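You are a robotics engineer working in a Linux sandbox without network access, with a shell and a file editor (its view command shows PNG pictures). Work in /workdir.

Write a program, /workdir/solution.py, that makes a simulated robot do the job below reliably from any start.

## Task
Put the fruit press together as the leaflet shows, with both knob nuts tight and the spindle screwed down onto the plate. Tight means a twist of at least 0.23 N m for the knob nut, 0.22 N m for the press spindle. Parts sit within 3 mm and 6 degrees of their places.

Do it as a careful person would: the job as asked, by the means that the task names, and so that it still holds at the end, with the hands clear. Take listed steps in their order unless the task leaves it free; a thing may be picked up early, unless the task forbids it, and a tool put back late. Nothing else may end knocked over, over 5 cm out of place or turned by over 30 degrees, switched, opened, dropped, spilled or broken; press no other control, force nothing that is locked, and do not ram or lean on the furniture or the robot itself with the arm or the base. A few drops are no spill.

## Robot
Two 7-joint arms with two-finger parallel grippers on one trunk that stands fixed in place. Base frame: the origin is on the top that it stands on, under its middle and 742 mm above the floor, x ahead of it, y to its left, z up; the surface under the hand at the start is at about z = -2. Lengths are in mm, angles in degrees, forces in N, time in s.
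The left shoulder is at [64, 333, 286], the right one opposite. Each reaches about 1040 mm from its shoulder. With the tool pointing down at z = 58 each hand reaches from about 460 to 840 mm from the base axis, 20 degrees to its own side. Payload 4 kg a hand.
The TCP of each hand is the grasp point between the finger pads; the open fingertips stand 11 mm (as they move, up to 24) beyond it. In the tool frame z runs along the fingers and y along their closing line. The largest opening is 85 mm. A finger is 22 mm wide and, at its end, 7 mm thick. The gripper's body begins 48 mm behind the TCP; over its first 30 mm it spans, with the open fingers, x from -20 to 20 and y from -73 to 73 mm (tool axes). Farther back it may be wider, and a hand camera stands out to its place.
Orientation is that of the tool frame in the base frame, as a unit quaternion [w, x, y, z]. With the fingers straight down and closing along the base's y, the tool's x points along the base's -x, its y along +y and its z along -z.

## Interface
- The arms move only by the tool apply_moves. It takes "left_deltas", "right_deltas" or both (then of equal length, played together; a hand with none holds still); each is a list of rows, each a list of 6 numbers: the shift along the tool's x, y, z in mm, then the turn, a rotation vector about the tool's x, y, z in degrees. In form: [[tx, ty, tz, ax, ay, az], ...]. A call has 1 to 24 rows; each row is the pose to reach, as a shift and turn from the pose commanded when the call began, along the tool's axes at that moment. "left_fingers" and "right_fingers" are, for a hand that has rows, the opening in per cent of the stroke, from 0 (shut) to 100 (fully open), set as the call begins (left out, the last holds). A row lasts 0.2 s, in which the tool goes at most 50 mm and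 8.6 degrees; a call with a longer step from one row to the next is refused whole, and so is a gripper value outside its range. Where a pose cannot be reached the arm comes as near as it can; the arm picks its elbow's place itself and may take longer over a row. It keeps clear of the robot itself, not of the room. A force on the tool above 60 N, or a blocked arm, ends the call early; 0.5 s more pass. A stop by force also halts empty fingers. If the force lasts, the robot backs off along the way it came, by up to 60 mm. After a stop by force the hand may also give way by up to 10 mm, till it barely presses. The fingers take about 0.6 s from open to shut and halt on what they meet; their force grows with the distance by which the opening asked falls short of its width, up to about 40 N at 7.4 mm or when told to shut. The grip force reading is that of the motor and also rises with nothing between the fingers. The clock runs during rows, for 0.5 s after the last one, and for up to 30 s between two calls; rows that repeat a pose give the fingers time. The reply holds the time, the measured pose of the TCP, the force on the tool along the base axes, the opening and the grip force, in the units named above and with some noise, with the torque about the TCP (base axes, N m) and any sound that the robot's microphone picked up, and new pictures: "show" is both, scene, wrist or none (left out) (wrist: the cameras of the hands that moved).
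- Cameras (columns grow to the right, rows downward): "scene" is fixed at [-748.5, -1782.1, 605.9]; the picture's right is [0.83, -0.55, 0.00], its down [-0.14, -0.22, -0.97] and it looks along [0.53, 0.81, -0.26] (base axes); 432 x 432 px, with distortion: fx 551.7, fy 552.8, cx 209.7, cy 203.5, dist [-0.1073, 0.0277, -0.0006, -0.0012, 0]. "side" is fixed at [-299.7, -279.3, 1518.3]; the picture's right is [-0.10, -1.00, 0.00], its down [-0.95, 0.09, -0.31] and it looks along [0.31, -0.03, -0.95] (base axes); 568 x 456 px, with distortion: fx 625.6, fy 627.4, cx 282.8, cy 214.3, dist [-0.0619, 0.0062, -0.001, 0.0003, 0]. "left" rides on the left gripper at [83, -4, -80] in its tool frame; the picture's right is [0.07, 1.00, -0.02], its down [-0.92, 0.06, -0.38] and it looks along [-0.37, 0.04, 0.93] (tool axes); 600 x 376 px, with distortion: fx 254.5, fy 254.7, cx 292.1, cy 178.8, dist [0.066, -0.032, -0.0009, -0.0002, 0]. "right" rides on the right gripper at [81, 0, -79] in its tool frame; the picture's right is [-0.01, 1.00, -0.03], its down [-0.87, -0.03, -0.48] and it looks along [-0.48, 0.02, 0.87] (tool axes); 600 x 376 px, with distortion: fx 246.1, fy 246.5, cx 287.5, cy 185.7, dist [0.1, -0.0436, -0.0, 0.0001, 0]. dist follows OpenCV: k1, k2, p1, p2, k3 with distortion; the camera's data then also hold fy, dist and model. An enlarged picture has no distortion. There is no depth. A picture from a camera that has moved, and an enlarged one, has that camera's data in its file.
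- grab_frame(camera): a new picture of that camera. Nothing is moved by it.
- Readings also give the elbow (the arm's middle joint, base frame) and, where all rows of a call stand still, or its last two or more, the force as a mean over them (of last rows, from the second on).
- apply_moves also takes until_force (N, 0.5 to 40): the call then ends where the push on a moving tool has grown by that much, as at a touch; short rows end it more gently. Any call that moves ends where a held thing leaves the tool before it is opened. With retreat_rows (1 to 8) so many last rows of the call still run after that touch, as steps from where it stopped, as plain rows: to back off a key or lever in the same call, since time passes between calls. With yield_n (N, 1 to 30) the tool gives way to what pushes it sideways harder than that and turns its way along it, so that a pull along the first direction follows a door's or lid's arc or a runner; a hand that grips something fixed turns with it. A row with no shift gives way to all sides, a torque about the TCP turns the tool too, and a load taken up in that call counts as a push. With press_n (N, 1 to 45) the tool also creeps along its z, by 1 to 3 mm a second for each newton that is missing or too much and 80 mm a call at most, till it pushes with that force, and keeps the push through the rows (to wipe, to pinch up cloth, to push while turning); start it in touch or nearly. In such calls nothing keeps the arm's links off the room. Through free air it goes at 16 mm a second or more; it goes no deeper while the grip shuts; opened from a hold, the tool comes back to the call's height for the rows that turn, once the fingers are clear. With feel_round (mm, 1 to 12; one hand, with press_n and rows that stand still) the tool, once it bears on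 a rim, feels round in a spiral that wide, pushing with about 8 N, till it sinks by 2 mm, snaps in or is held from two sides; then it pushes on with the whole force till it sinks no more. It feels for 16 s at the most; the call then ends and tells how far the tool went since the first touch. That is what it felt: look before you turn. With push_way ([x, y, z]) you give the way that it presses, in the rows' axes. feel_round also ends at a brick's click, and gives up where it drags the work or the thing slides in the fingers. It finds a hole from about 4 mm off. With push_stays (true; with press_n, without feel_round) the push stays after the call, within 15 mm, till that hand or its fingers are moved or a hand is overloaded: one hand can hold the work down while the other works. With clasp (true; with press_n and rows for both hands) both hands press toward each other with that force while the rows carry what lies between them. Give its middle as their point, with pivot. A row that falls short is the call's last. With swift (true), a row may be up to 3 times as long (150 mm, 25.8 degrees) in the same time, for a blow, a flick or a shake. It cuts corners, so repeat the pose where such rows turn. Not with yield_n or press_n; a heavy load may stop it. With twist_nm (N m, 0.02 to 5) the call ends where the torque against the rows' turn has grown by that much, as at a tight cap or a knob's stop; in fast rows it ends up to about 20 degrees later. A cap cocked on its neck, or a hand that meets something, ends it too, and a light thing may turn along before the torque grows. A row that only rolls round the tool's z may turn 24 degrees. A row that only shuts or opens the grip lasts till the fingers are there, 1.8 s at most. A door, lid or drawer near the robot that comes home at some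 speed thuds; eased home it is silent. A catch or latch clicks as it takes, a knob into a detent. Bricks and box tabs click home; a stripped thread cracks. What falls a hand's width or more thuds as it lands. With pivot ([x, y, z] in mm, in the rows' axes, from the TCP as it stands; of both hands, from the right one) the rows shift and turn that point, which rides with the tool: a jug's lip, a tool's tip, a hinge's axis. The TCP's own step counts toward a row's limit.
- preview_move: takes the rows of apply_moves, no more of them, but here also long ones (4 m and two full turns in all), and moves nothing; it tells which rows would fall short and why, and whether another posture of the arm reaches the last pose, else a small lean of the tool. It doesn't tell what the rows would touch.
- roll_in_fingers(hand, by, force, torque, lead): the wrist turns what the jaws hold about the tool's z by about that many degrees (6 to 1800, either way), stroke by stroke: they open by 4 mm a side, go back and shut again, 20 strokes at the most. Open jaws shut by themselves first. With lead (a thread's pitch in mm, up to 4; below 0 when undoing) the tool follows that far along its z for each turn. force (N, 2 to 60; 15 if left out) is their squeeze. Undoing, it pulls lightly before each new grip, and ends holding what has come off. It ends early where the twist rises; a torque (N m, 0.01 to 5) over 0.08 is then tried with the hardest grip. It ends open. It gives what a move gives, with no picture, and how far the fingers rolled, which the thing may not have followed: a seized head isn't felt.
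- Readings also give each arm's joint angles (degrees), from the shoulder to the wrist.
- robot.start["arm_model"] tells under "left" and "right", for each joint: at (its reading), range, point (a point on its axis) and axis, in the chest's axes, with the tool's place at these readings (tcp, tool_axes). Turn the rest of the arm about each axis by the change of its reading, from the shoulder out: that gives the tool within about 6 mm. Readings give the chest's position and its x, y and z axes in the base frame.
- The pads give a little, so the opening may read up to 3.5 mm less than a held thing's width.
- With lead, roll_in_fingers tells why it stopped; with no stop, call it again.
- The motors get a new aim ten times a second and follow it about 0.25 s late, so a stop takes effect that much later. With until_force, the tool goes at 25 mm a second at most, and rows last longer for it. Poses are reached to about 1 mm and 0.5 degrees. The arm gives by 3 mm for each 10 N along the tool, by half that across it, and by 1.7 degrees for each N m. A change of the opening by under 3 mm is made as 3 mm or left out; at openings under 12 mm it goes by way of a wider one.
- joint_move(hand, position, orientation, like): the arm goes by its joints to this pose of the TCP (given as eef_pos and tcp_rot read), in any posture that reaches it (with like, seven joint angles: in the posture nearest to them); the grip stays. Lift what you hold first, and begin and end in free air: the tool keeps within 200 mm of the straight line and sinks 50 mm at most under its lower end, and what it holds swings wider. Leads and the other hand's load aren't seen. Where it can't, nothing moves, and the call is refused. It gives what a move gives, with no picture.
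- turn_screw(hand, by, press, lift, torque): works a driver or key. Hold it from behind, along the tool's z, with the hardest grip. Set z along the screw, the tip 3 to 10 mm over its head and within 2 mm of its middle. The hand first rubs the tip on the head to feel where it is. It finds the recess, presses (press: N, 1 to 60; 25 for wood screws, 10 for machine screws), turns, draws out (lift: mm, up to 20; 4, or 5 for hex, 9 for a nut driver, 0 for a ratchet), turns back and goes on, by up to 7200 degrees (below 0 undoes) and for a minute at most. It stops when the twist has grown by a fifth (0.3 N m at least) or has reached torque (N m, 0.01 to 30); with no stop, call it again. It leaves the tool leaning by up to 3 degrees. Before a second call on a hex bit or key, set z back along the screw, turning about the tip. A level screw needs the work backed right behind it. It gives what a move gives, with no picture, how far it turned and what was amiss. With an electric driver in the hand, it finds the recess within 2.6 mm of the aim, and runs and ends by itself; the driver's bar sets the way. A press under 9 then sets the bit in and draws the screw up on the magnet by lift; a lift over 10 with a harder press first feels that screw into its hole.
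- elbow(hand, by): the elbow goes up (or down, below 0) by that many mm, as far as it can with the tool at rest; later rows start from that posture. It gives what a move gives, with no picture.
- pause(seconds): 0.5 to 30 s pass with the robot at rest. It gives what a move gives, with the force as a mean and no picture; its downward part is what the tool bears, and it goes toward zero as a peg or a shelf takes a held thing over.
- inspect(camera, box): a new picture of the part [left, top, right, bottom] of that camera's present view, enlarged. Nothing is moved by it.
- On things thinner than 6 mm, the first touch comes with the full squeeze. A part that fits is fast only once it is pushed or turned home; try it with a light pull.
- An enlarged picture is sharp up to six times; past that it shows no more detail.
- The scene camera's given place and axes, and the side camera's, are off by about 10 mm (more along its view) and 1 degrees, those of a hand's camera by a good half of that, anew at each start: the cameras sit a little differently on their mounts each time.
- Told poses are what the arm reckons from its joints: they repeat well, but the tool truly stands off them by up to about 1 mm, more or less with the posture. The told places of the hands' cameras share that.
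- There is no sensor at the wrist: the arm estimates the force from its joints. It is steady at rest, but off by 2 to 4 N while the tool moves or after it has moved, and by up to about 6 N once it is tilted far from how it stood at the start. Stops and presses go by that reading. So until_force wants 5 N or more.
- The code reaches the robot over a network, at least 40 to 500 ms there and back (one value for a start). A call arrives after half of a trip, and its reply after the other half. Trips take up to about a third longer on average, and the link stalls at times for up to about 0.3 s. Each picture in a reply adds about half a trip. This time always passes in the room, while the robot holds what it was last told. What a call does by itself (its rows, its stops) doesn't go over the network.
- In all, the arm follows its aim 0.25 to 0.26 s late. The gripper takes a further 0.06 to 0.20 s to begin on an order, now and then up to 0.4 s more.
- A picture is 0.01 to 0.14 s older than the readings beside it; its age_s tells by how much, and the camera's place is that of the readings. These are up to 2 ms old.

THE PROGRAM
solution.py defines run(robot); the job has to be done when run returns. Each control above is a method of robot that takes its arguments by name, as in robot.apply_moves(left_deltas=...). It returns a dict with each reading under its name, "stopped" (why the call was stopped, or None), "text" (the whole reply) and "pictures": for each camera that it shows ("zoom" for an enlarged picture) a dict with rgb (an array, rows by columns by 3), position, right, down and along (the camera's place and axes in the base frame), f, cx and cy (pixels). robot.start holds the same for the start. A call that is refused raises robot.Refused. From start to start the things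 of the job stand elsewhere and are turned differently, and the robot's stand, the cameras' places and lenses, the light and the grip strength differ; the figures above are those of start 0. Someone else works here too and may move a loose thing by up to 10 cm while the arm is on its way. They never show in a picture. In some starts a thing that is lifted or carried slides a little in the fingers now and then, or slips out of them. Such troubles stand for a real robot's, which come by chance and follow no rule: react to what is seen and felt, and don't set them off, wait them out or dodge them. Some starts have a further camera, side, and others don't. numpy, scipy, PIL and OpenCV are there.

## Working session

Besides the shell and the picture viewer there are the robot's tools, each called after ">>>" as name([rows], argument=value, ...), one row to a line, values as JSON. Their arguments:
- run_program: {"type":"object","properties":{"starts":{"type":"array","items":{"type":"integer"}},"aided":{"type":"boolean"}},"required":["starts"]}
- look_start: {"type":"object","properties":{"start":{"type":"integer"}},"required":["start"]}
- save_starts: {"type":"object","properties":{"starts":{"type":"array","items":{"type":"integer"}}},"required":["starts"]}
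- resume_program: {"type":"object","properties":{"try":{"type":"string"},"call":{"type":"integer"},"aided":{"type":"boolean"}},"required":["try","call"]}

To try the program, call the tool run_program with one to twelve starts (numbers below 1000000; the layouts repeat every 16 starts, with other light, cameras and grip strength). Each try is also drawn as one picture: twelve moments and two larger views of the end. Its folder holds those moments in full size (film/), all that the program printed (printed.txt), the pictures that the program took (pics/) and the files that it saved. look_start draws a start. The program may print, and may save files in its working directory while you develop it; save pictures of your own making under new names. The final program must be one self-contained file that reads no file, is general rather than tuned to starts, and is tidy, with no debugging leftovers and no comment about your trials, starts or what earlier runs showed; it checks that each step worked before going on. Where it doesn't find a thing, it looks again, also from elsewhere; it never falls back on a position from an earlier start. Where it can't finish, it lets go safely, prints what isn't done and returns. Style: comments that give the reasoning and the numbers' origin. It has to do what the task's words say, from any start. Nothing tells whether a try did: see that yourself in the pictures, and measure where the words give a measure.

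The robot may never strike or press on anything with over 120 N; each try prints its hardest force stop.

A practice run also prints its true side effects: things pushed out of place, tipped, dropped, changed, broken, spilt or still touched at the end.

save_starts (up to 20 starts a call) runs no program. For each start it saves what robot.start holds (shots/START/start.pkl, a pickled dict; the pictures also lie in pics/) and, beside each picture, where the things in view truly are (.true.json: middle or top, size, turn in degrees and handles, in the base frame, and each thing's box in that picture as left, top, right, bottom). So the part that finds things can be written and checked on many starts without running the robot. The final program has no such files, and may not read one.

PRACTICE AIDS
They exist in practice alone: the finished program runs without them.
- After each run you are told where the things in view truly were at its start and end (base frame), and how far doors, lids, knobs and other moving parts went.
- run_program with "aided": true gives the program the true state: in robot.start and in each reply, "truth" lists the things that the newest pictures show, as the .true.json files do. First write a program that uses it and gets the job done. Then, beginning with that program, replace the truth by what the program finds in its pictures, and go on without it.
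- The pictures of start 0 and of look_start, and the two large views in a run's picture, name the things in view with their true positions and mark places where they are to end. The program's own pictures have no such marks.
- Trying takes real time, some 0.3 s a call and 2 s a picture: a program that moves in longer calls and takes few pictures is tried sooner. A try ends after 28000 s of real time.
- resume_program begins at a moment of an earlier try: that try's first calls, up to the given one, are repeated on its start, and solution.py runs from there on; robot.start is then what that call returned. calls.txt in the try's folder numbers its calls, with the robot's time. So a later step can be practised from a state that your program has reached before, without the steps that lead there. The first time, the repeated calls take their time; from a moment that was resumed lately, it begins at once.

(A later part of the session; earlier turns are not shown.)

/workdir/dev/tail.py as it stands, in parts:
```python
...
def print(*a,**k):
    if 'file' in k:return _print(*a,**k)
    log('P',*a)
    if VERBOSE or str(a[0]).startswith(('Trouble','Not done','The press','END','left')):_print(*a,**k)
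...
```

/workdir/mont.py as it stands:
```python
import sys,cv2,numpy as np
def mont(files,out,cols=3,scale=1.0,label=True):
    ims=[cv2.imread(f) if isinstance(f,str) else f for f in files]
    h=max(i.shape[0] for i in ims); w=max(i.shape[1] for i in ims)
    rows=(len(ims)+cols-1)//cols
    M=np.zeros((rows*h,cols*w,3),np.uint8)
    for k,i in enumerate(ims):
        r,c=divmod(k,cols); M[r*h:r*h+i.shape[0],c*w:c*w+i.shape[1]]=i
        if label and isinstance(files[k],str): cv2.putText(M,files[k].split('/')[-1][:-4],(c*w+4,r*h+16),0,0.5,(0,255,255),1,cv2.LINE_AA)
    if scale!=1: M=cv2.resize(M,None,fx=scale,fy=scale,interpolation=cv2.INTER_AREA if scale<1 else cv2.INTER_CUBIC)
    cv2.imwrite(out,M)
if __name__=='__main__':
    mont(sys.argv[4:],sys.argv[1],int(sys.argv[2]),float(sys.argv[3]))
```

View /workdir/runs/082_start2014/film.png

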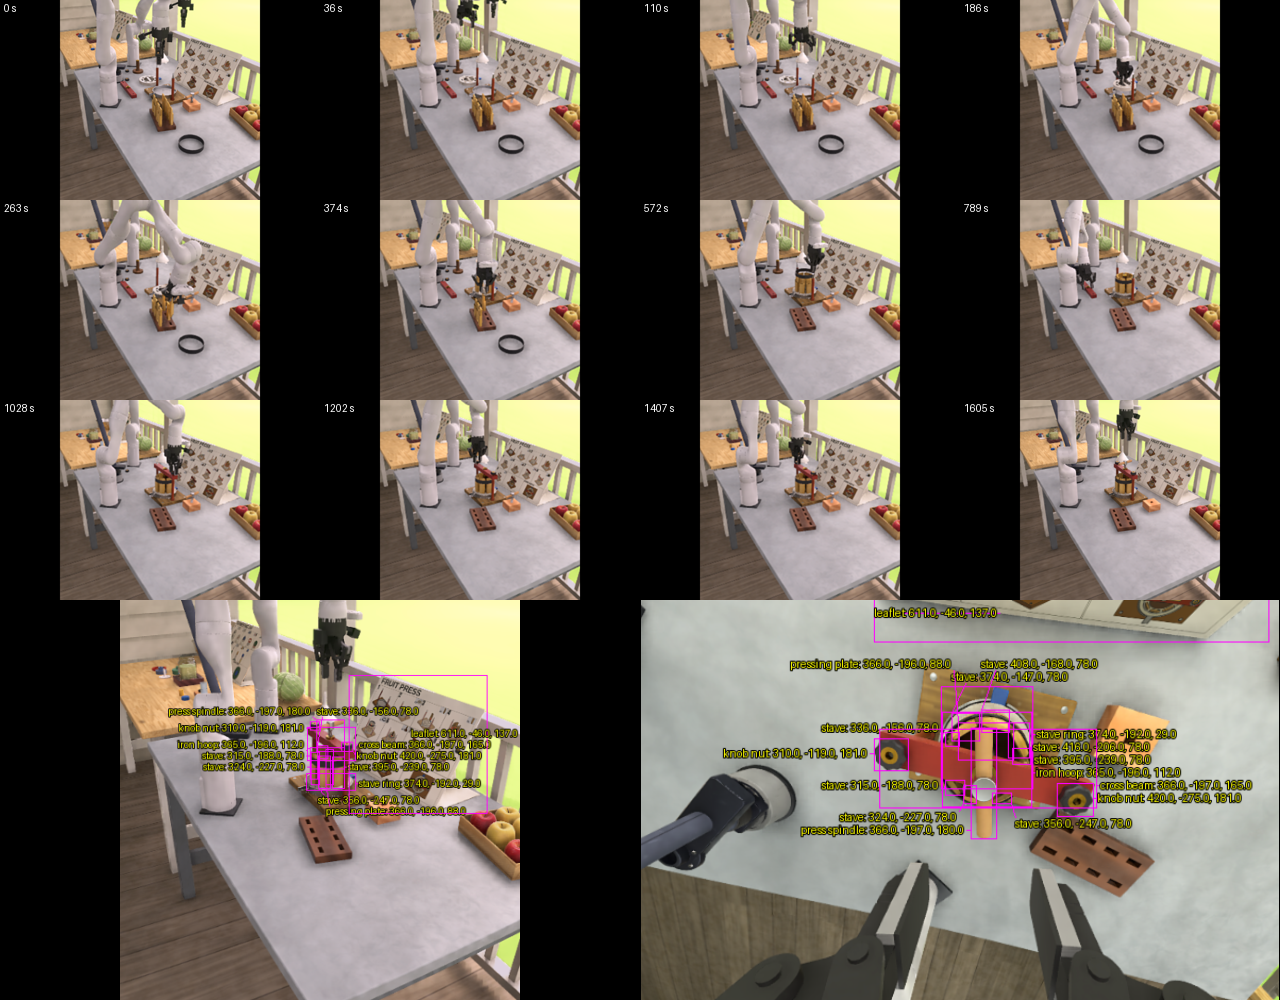

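```bash
cd /workdir; ls runs/082_start2010 | head; cat runs/082_start2010/printed.txt | head; sed -n '120,200p' runs/082_start2010/calls.txt | grep -n "until_force" | cut -c1-200 | head -24
```

```text
calls.txt
film
film.png
pics
printed.txt
solution.py
Trouble with stave 3: the stave doesn't go in
Trouble with the beam: the cross beam has to be looked for
The knob nut is tight at 0.55 N m.
The knob nut is tight at 0.59 N m.
The press spindle is tight at 0.38 N m.
The press is put together and tight.
```

```bash
cd /workdir && sed -n '135,150p' runs/082_start2010/calls.txt | cut -c1-160; ls runs/082_start2010/pics | grep png | sed -n '60,100p' | tr '\n' ' '
```

```text
135 345.6 s inspect
136 348.6 s apply_moves
137 348.9 s inspect
138 349.4 s inspect
139 350.0 s inspect
140 352.4 s apply_moves
141 354.1 s apply_moves
142 355.4 s apply_moves
143 355.7 s inspect
144 356.3 s inspect
145 356.8 s inspect
146 357.5 s inspect
147 359.7 s apply_moves
148 361.9 s apply_moves
149 363.9 s apply_moves
150 366.0 s apply_moves
1022_zoom.png 1024_zoom.png 102_zoom.png 1034_zoom.png 1041_zoom.png 1048_zoom.png 1055_zoom.png 1062_zoom.png 1069_zoom.png 1077_zoom.png 1084_zoom.png 108_zoom.png 1091_zoom.png 1099_zoom.png 1108_zoom.png 110_zoom.png 111_zoom.png 114_zoom.png 117_zoom.png 123_zoom.png 125_zoom.png 130_zoom.png 131_zoom.png 135_zoom.png 138_zoom.png 139_zoom.png 141_zoom.png 144_zoom.png 149_zoom.png 151_zoom.png 155_zoom.png 156_zoom.png 157_zoom.png 162_zoom.png 163_zoom.png 164_zoom.png 166_zoom.png 167_zoom.png 168_zoom.png 173_zoom.png 174_zoom.png 
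```

```bash
cd /workdir && P=runs/082_start2010/pics && python3 mont.py t.png 6 0.35 $P/{151,155,162,166,173,174}_zoom.png $(ls $P/*_zoom.png | awk -F/ '{n=$NF+0; if(n>178&&n<262)print}' | sed -n '2~7p' | head -6) && python3 -c "
from PIL import Image;print(Image.open('/workdir/t.png').size)"
```

```text
(1260, 264)
```

View /workdir/t.png

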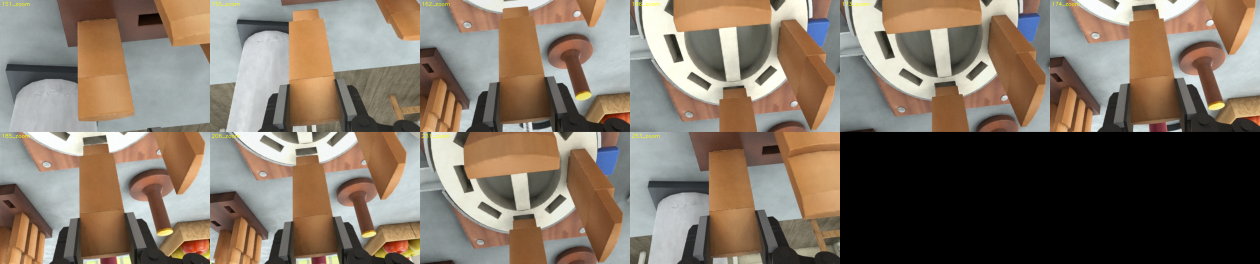

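>>> run_program(starts=[2016,2017,2018,2019,2020,2021,2022,2023])

```text
start 2016: the program ran to its end; ended at 1855 s after 1034 calls; force stops 0; side effects: none; picture: runs/083_start2016/film.png
truly, at the start (base frame, mm): stave ring middle [199.0, -766.0, 9.0], turned -91.0 degrees; stave middle [139.0, -482.0, 57.0], turned 49.0 degrees; stave middle [108.0, -518.0, 57.0], turned 49.0 degrees; stave middle [78.0, -553.0, 57.0], turned 49.0 degrees; stave middle [48.0, -588.0, 57.0], turned 49.0 degrees; stave middle [183.0, -520.0, 57.0], turned -128.0 degrees; stave middle [152.0, -555.0, 57.0], turned -131.0 degrees; stave middle [122.0, -591.0, 57.0], turned -131.0 degrees; stave middle [92.0, -626.0, 57.0], turned -131.0 degrees; iron hoop middle [304.0, -48.0, 8.0], turned -105.0 degrees; pressing plate middle [340.0, 133.0, 46.0], turned -63.0 degrees; cross beam middle [122.0, -67.0, 13.0], turned -95.0 degrees; knob nut middle [155.0, 217.0, 6.0], turned -84.0 degrees; knob nut middle [258.0, 179.0, 6.0], turned -114.0 degrees; press spindle middle [293.0, -550.0, 48.0], turned 132.0 degrees; leaflet middle [498.0, -239.0, 138.0], turned -90.0 degrees
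truly, at the end (base frame, mm): stave ring middle [288.0, -289.0, 33.0], turned -92.0 degrees; stave middle [329.0, -290.0, 82.0], turned -91.0 degrees; stave middle [240.0, -323.0, 82.0], turned 133.0 degrees; stave middle [313.0, -326.0, 82.0], turned -137.0 degrees; stave middle [276.0, -340.0, 82.0], turned 178.0 degrees; stave middle [315.0, -254.0, 82.0], turned -46.0 degrees; stave middle [243.0, -251.0, 82.0], turned 43.0 degrees; stave middle [226.0, -287.0, 82.0], turned 88.0 degrees; stave middle [280.0, -238.0, 82.0], turned -1.0 degrees; iron hoop middle [277.0, -288.0, 116.0], turned 131.0 degrees; pressing plate middle [277.0, -289.0, 91.0], turned -109.0 degrees; cross beam middle [277.0, -289.0, 169.0], turned -92.0 degrees; knob nut middle [281.0, -193.0, 184.0], turned 123.0 degrees; knob nut middle [273.0, -384.0, 184.0], turned 88.0 degrees; press spindle middle [277.0, -289.0, 184.0], turned 114.0 degrees; leaflet middle [498.0, -239.0, 138.0], turned -90.0 degrees
Trouble with the hoop: the iron hoop slipped out of the fingers
Trouble with the hoop: the iron hoop slipped out of the fingers
Trouble with the plate: the pressing plate slipped out of the fingers
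The knob nut is tight at 0.47 N m.
The knob nut is tight at 0.60 N m.
The press spindle is tight at 0.48 N m.
The press is put together and tight.

start 2017: the program ran to its end; ended at 1863 s after 1027 calls; force stops 0; side effects: none; picture: runs/083_start2017/film.png
truly, at the start (base frame, mm): stave ring middle [388.0, 478.0, 9.0], turned -101.0 degrees; stave middle [185.0, 157.0, 60.0], turned 84.0 degrees; stave middle [180.0, 108.0, 60.0], turned 84.0 degrees; stave middle [174.0, 58.0, 60.0], turned 84.0 degrees; stave middle [169.0, 8.0, 60.0], turned 84.0 degrees; stave middle [247.0, 151.0, 60.0], turned -93.0 degrees; stave middle [242.0, 101.0, 60.0], turned -96.0 degrees; stave middle [236.0, 51.0, 60.0], turned -96.0 degrees; stave middle [231.0, 2.0, 60.0], turned -96.0 degrees; iron hoop middle [260.0, -170.0, 9.0], turned -117.0 degrees; pressing plate middle [465.0, 614.0, 49.0], turned -110.0 degrees; cross beam middle [213.0, 472.0, 13.0], turned -93.0 degrees; knob nut middle [272.0, 742.0, 7.0], turned -132.0 degrees; knob nut middle [356.0, 618.0, 7.0], turned -106.0 degrees; press spindle middle [447.0, -36.0, 51.0], turned 121.0 degrees; spindle block middle [447.0, -35.0, 18.0], turned -115.0 degrees
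truly, at the end (base frame, mm): stave ring middle [404.0, 221.0, 35.0], turned -100.0 degrees; stave middle [339.0, 233.0, 87.0], turned 79.0 degrees; stave middle [348.0, 192.0, 87.0], turned 124.0 degrees; stave middle [425.0, 178.0, 87.0], turned -145.0 degrees; stave middle [384.0, 169.0, 87.0], turned 170.0 degrees; stave middle [447.0, 213.0, 87.0], turned -101.0 degrees; stave middle [439.0, 255.0, 87.0], turned -55.0 degrees; stave middle [362.0, 268.0, 87.0], turned 34.0 degrees; stave middle [404.0, 277.0, 87.0], turned -10.0 degrees; iron hoop middle [393.0, 222.0, 125.0], turned -64.0 degrees; pressing plate middle [394.0, 223.0, 98.0], turned -151.0 degrees; cross beam middle [394.0, 224.0, 181.0], turned -101.0 degrees; knob nut middle [413.0, 324.0, 198.0], turned 23.0 degrees; knob nut middle [375.0, 122.0, 198.0], turned -151.0 degrees; press spindle middle [394.0, 224.0, 197.0], turned 150.0 degrees; leaflet middle [697.0, 228.0, 133.0], turned -92.0 degrees
Trouble with knob nut 1: the knob nut slipped out of the fingers
Trouble with knob nut 1: the knob nut slipped out of the fingers
The knob nut is tight at 0.60 N m.
The knob nut is tight at 0.56 N m.
The press spindle is tight at 0.39 N m.
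The press is put together and tight.

start 2018: the program ran to its end; ended at 2203 s after 1046 calls; force stops 0; side effects: none; picture: runs/083_start2018/film.png
truly, at the start (base frame, mm): stave ring middle [361.0, 482.0, 10.0], turned -93.0 degrees; stave middle [199.0, 136.0, 59.0], turned 47.0 degrees; stave middle [166.0, 101.0, 59.0], turned 47.0 degrees; stave middle [133.0, 66.0, 59.0], turned 50.0 degrees; stave middle [100.0, 31.0, 59.0], turned 42.0 degrees; stave middle [242.0, 95.0, 59.0], turned -133.0 degrees; stave middle [209.0, 60.0, 59.0], turned -133.0 degrees; stave middle [176.0, 25.0, 59.0], turned -133.0 degrees; stave middle [144.0, -10.0, 59.0], turned -133.0 degrees; iron hoop middle [334.0, -195.0, 9.0], turned -114.0 degrees; pressing plate middle [521.0, 636.0, 48.0], turned -102.0 degrees; cross beam middle [194.0, 442.0, 14.0], turned -97.0 degrees; knob nut middle [238.0, 705.0, 8.0], turned -90.0 degrees; knob nut middle [430.0, 670.0, 8.0], turned -83.0 degrees; press spindle middle [498.0, -45.0, 51.0], turned 33.0 degrees; spindle block middle [498.0, -45.0, 19.0], turned -115.0 degrees
truly, at the end (base frame, mm): stave ring middle [396.0, 213.0, 35.0], turned -99.0 degrees; stave middle [394.0, 266.0, 85.0], turned -8.0 degrees; stave middle [354.0, 256.0, 85.0], turned 37.0 degrees; stave middle [334.0, 222.0, 85.0], turned 81.0 degrees; stave middle [344.0, 183.0, 85.0], turned 126.0 degrees; stave middle [417.0, 171.0, 85.0], turned -144.0 degrees; stave middle [429.0, 246.0, 85.0], turned -54.0 degrees; stave middle [438.0, 206.0, 85.0], turned -97.0 degrees; stave middle [378.0, 162.0, 85.0], turned 171.0 degrees; iron hoop middle [386.0, 214.0, 121.0], turned 19.0 degrees; pressing plate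 middle [387.0, 214.0, 95.0], turned -140.0 degrees; cross beam middle [386.0, 214.0, 175.0], turned 81.0 degrees; knob nut middle [370.0, 117.0, 191.0], turned 152.0 degrees; knob nut middle [401.0, 312.0, 191.0], turned -169.0 degrees; press spindle middle [386.0, 214.0, 191.0], turned 138.0 degrees; leaflet middle [709.0, 259.0, 126.0], turned -98.0 degrees
Trouble with the beam: the cross beam slipped out of the fingers
The knob nut is tight at 0.66 N m.
The knob nut is tight at 0.41 N m.
The press spindle is tight at 0.53 N m.
The press is put together and tight.

start 2019: the program ran to its end; ended at 1624 s after 892 calls; force stops 0; side effects: none; picture: runs/083_start2019/film.png
truly, at the start (base frame, mm): stave ring middle [328.0, 536.0, 8.0], turned -80.0 degrees; stave middle [126.0, 158.0, 59.0], turned 90.0 degrees; stave middle [126.0, 109.0, 59.0], turned 90.0 degrees; stave middle [126.0, 60.0, 59.0], turned 90.0 degrees; stave middle [125.0, 12.0, 59.0], turned 90.0 degrees; stave middle [187.0, 158.0, 59.0], turned -91.0 degrees; stave middle [187.0, 109.0, 59.0], turned -90.0 degrees; stave middle [187.0, 60.0, 59.0], turned -90.0 degrees; stave middle [186.0, 11.0, 59.0], turned -90.0 degrees; iron hoop middle [198.0, -107.0, 8.0], turned -79.0 degrees; pressing plate middle [388.0, 660.0, 47.0], turned -96.0 degrees; cross beam middle [120.0, 592.0, 13.0], turned -99.0 degrees; knob nut middle [199.0, 781.0, 6.0], turned -71.0 degrees; knob nut middle [311.0, 777.0, 6.0], turned -99.0 degrees; press spindle middle [468.0, 46.0, 50.0], turned 52.0 degrees; spindle block middle [468.0, 46.0, 17.0], turned -77.0 degrees
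truly, at the end (base frame, mm): stave ring middle [355.0, 281.0, 34.0], turned -93.0 degrees; stave middle [290.0, 284.0, 85.0], turned 88.0 degrees; stave middle [305.0, 245.0, 85.0], turned 132.0 degrees; stave middle [380.0, 242.0, 85.0], turned -137.0 degrees; stave middle [342.0, 228.0, 85.0], turned 177.0 degrees; stave middle [398.0, 279.0, 85.0], turned -92.0 degrees; stave middle [384.0, 318.0, 85.0], turned -48.0 degrees; stave middle [308.0, 322.0, 85.0], turned 42.0 degrees; stave middle [346.0, 336.0, 85.0], turned -3.0 degrees; iron hoop middle [343.0, 281.0, 122.0], turned -23.0 degrees; pressing plate middle [345.0, 282.0, 95.0], turned -159.0 degrees; cross beam middle [344.0, 281.0, 177.0], turned 88.0 degrees; knob nut middle [348.0, 382.0, 194.0], turned 16.0 degrees; knob nut middle [339.0, 181.0, 194.0], turned -22.0 degrees; press spindle middle [344.0, 281.0, 193.0], turned -99.0 degrees; leaflet middle [629.0, 350.0, 137.0], turned -88.0 degrees
The knob nut is tight at 0.56 N m.
The knob nut is tight at 0.56 N m.
The press spindle is tight at 0.42 N m.
The press is put together and tight.

start 2020: the program ran to its end; ended at 1716 s after 964 calls; force stops 0; side effects: none; picture: runs/083_start2020/film.png
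truly, at the start (base frame, mm): stave ring middle [606.0, -631.0, 10.0], turned -62.0 degrees; stave middle [197.0, -514.0, 60.0], turned 131.0 degrees; stave middle [228.0, -550.0, 60.0], turned 131.0 degrees; stave middle [259.0, -586.0, 60.0], turned 131.0 degrees; stave middle [291.0, -622.0, 60.0], turned 131.0 degrees; stave middle [242.0, -475.0, 60.0], turned -49.0 degrees; stave middle [273.0, -511.0, 60.0], turned -49.0 degrees; stave middle [305.0, -547.0, 60.0], turned -49.0 degrees; stave middle [336.0, -584.0, 60.0], turned -49.0 degrees; iron hoop middle [247.0, -42.0, 10.0], turned -10.0 degrees; pressing plate middle [146.0, 89.0, 49.0], turned -25.0 degrees; cross beam middle [121.0, -203.0, 15.0], turned -50.0 degrees; knob nut middle [115.0, -4.0, 8.0], turned -67.0 degrees; knob nut middle [69.0, 43.0, 8.0], turned -64.0 degrees; press spindle middle [538.0, -379.0, 51.0], turned 144.0 degrees; leaflet middle [560.0, -97.0, 125.0], turned -44.0 degrees
truly, at the end (base frame, mm): stave ring middle [335.0, -255.0, 35.0], turned -56.0 degrees; stave middle [284.0, -290.0, 85.0], turned 125.0 degrees; stave middle [378.0, -270.0, 85.0], turned -101.0 degrees; stave middle [317.0, -312.0, 85.0], turned 169.0 degrees; stave middle [356.0, -304.0, 85.0], turned -146.0 degrees; stave middle [297.0, -217.0, 85.0], turned 35.0 degrees; stave middle [370.0, -230.0, 85.0], turned -56.0 degrees; stave middle [336.0, -209.0, 85.0], turned -9.0 degrees; stave middle [275.0, -251.0, 85.0], turned 78.0 degrees; iron hoop middle [328.0, -260.0, 121.0], turned -51.0 degrees; pressing plate middle [327.0, -260.0, 95.0], turned -95.0 degrees; cross beam middle [328.0, -260.0, 175.0], turned 125.0 degrees; knob nut middle [383.0, -341.0, 191.0], turned -85.0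 degrees; knob nut middle [271.0, -179.0, 191.0], turned -101.0 degrees; press spindle middle [328.0, -260.0, 191.0], turned 3.0 degrees; leaflet middle [560.0, -97.0, 125.0], turned -44.0 degrees
The knob nut is tight at 0.61 N m.
The knob nut is tight at 0.56 N m.
The press spindle is tight at 0.39 N m.
The press is put together and tight.

start 2021: the program ran to its end; ended at 2765 s after 1356 calls; force stops 0; side effects: none; picture: runs/083_start2021/film.png
truly, at the start (base frame, mm): stave ring middle [270.0, -593.0, 3.0], turned -67.0 degrees; stave middle [182.0, -312.0, 52.0], turned 97.0 degrees; stave middle [188.0, -359.0, 52.0], turned 99.0 degrees; stave middle [194.0, -407.0, 52.0], turned 97.0 degrees; stave middle [200.0, -455.0, 52.0], turned 97.0 degrees; stave middle [242.0, -304.0, 52.0], turned -83.0 degrees; stave middle [248.0, -352.0, 52.0], turned -83.0 degrees; stave middle [254.0, -400.0, 52.0], turned -83.0 degrees; stave middle [260.0, -447.0, 52.0], turned -83.0 degrees; iron hoop middle [329.0, 95.0, 2.0], turned -63.0 degrees; pressing plate middle [504.0, -349.0, 41.0], turned -81.0 degrees; cross beam middle [149.0, 52.0, 7.0], turned -65.0 degrees; knob nut middle [146.0, 295.0, 0.0], turned -95.0 degrees; knob nut middle [226.0, 196.0, 0.0], turned -85.0 degrees; press spindle middle [300.0, 255.0, 43.0], turned -97.0 degrees; leaflet middle [573.0, -3.0, 129.0], turned -72.0 degrees
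truly, at the end (base frame, mm): stave ring middle [382.0, -119.0, 28.0], turned -78.0 degrees; stave middle [423.0, -111.0, 78.0], turned -78.0 degrees; stave middle [383.0, -173.0, 78.0], turned -169.0 degrees; stave middle [320.0, -132.0, 78.0], turned 103.0 degrees; stave middle [416.0, -150.0, 78.0], turned -124.0 degrees; stave middle [361.0, -70.0, 78.0], turned 11.0 degrees; stave middle [401.0, -77.0, 78.0], turned -33.0 degrees; stave middle [343.0, -166.0, 78.0], turned 147.0 degrees; stave middle [327.0, -93.0, 78.0], turned 57.0 degrees; iron hoop middle [372.0, -122.0, 114.0], turned -112.0 degrees; pressing plate middle [373.0, -121.0, 88.0], turned -50.0 degrees; cross beam middle [373.0, -120.0, 168.0], turned -78.0 degrees; knob nut middle [352.0, -24.0, 185.0], turned -34.0 degrees; knob nut middle [392.0, -218.0, 185.0], turned -42.0 degrees; press spindle middle [373.0, -120.0, 184.0], turned 52.0 degrees; leaflet middle [573.0, -3.0, 129.0], turned -72.0 degrees
The knob nut is tight at 0.49 N m.
Trouble with knob nut 2: the knob nut slipped out of the fingers
Trouble with knob nut 2: it found no way there; nothing moved
Trouble with knob nut 2: the knob nut slipped out of the fingers
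The knob nut is tight at 0.55 N m.
The press spindle is tight at 0.44 N m.
The press is put together and tight.

start 2022: the program ran to its end; ended at 1481 s after 808 calls; force stops 0; side effects: none; picture: runs/083_start2022/film.png
truly, at the start (base frame, mm): stave ring middle [257.0, 508.0, 1.0], turned -121.0 degrees; stave middle [154.0, 137.0, 50.0], turned 99.0 degrees; stave middle [161.0, 90.0, 50.0], turned 98.0 degrees; stave middle [168.0, 43.0, 50.0], turned 98.0 degrees; stave middle [175.0, -4.0, 50.0], turned 98.0 degrees; stave middle [213.0, 145.0, 50.0], turned -82.0 degrees; stave middle [219.0, 98.0, 50.0], turned -82.0 degrees; stave middle [226.0, 52.0, 50.0], turned -82.0 degrees; stave middle [233.0, 5.0, 50.0], turned -82.0 degrees; iron hoop middle [219.0, -133.0, 0.0], turned -80.0 degrees; pressing plate middle [452.0, 149.0, 39.0], turned -103.0 degrees; cross beam middle [66.0, 529.0, 5.0], turned -72.0 degrees; knob nut middle [154.0, 655.0, -1.0], turned -85.0 degrees; knob nut middle [195.0, 814.0, -1.0], turned -88.0 degrees; press spindle middle [364.0, 757.0, 41.0], turned 106.0 degrees; leaflet middle [635.0, 308.0, 118.0], turned -86.0 degrees
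truly, at the end (base frame, mm): stave ring middle [331.0, 330.0, 26.0], turned -87.0 degrees; stave middle [268.0, 327.0, 75.0], turned 93.0 degrees; stave middle [285.0, 290.0, 75.0], turned 137.0 degrees; stave middle [359.0, 295.0, 75.0], turned -132.0 degrees; stave middle [324.0, 277.0, 75.0], turned -177.0 degrees; stave middle [372.0, 332.0, 75.0], turned -86.0 degrees; stave middle [354.0, 368.0, 75.0], turned -42.0 degrees; stave middle [281.0, 364.0, 75.0], turned 46.0 degrees; stave middle [317.0, 381.0, 75.0], turned 3.0 degrees; iron hoop middle [320.0, 329.0, 110.0], turned -15.0 degrees; pressing plate middle [320.0, 329.0, 85.0], turned -79.0 degrees; cross beam middle [320.0, 328.0, 164.0], turned 94.0 degrees; knob nut middle [325.0, 232.0, 180.0], turned 38.0 degrees; knob nut middle [313.0, 426.0, 180.0], turned 59.0 degrees; press spindle middle [320.0, 328.0, 180.0], turned -105.0 degrees; leaflet middle [635.0, 308.0, 118.0], turned -86.0 degrees
The knob nut is tight at 0.63 N m.
The knob nut is tight at 0.62 N m.
The press spindle is tight at 0.38 N m.
The press is put together and tight.

start 2023: the program ran to its end; ended at 1645 s after 844 calls; force stops 0; side effects: none; picture: runs/083_start2023/film.png
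truly, at the start (base frame, mm): stave ring middle [352.0, 54.0, 9.0], turned -104.0 degrees; stave middle [177.0, -310.0, 58.0], turned 141.0 degrees; stave middle [214.0, -340.0, 58.0], turned 141.0 degrees; stave middle [251.0, -370.0, 58.0], turned 141.0 degrees; stave middle [287.0, -400.0, 58.0], turned 141.0 degrees; stave middle [214.0, -264.0, 58.0], turned -39.0 degrees; stave middle [251.0, -294.0, 58.0], turned -39.0 degrees; stave middle [288.0, -324.0, 58.0], turned -39.0 degrees; stave middle [325.0, -353.0, 58.0], turned -39.0 degrees; iron hoop middle [323.0, -559.0, 9.0], turned -64.0 degrees; pressing plate middle [318.0, 266.0, 47.0], turned -96.0 degrees; cross beam middle [126.0, -34.0, 13.0], turned -69.0 degrees; knob nut middle [136.0, 201.0, 7.0], turned -50.0 degrees; knob nut middle [188.0, 212.0, 7.0], turned -121.0 degrees; press spindle middle [441.0, -430.0, 49.0], turned -33.0 degrees; leaflet middle [633.0, -95.0, 136.0], turned -79.0 degrees
truly, at the end (base frame, mm): stave ring middle [395.0, -156.0, 34.0], turned -80.0 degrees; stave middle [393.0, -209.0, 83.0], turned -170.0 degrees; stave middle [437.0, -150.0, 83.0], turned -80.0 degrees; stave middle [428.0, -188.0, 83.0], turned -126.0 degrees; stave middle [354.0, -201.0, 83.0], turned 145.0 degrees; stave middle [376.0, -107.0, 83.0], turned 10.0 degrees; stave middle [333.0, -166.0, 83.0], turned 99.0 degrees; stave middle [416.0, -115.0, 83.0], turned -36.0 degrees; stave middle [342.0, -128.0, 83.0], turned 55.0 degrees; iron hoop middle [385.0, -157.0, 119.0], turned 6.0 degrees; pressing plate middle [385.0, -157.0, 93.0], turned -125.0 degrees; cross beam middle [386.0, -157.0, 173.0], turned -80.0 degrees; knob nut middle [368.0, -61.0, 189.0], turned 45.0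 degrees; knob nut middle [401.0, -254.0, 189.0], turned -50.0 degrees; press spindle middle [386.0, -157.0, 188.0], turned 21.0 degrees; leaflet middle [633.0, -95.0, 136.0], turned -79.0 degrees
Trouble with the stave ring: the stave ring slipped out of the fingers
The knob nut is tight at 0.48 N m.
The knob nut is tight at 0.54 N m.
The press spindle is tight at 0.47 N m.
The press is put together and tight.
```

View /workdir/runs/083_start2021/film.png

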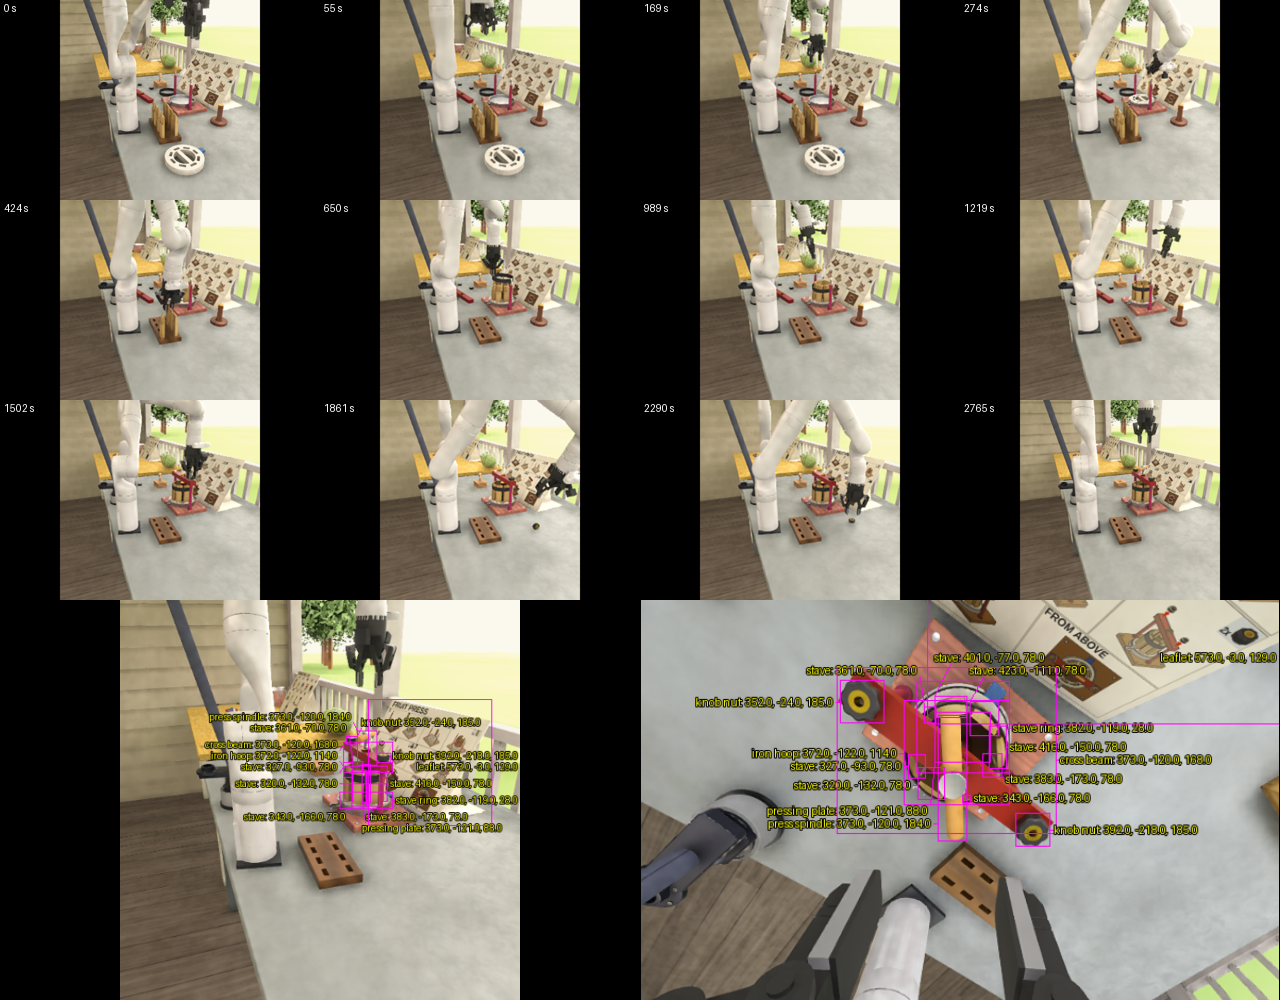

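```bash
cd /workdir && md5sum solution.py final2.py runs/082_start2008/solution.py runs/083_start2023/solution.py && cat runs/08[23]_*/printed.txt | grep Trouble | sed 's/.*: //' | sort | uniq -c && grep -l slipped runs/08[23]_*/printed.txt | wc -l && cat runs/08[23]_*/printed.txt | grep "tight at" | awk '{print $3, $(NF-2)}' | sort | awk '!s[$1]++'; grep -c "open(\|pickle\|truth" solution.py
```

```text
ee6f9c18ef0f9ab1401382531e01e559  solution.py
ee6f9c18ef0f9ab1401382531e01e559  final2.py
ee6f9c18ef0f9ab1401382531e01e559  runs/082_start2008/solution.py
ee6f9c18ef0f9ab1401382531e01e559  runs/083_start2023/solution.py
      1 it found no way there; nothing moved
      1 the cross beam has to be looked for
      1 the cross beam slipped out of the fingers
      3 the iron hoop slipped out of the fingers
      4 the knob nut slipped out of the fingers
      2 the pressing plate has to be looked for
      1 the pressing plate slipped out of the fingers
      1 the stave doesn't go in
      1 the stave ring has to be looked for
      1 the stave ring slipped out of the fingers
6
nut 0.41
spindle 0.36
0
```

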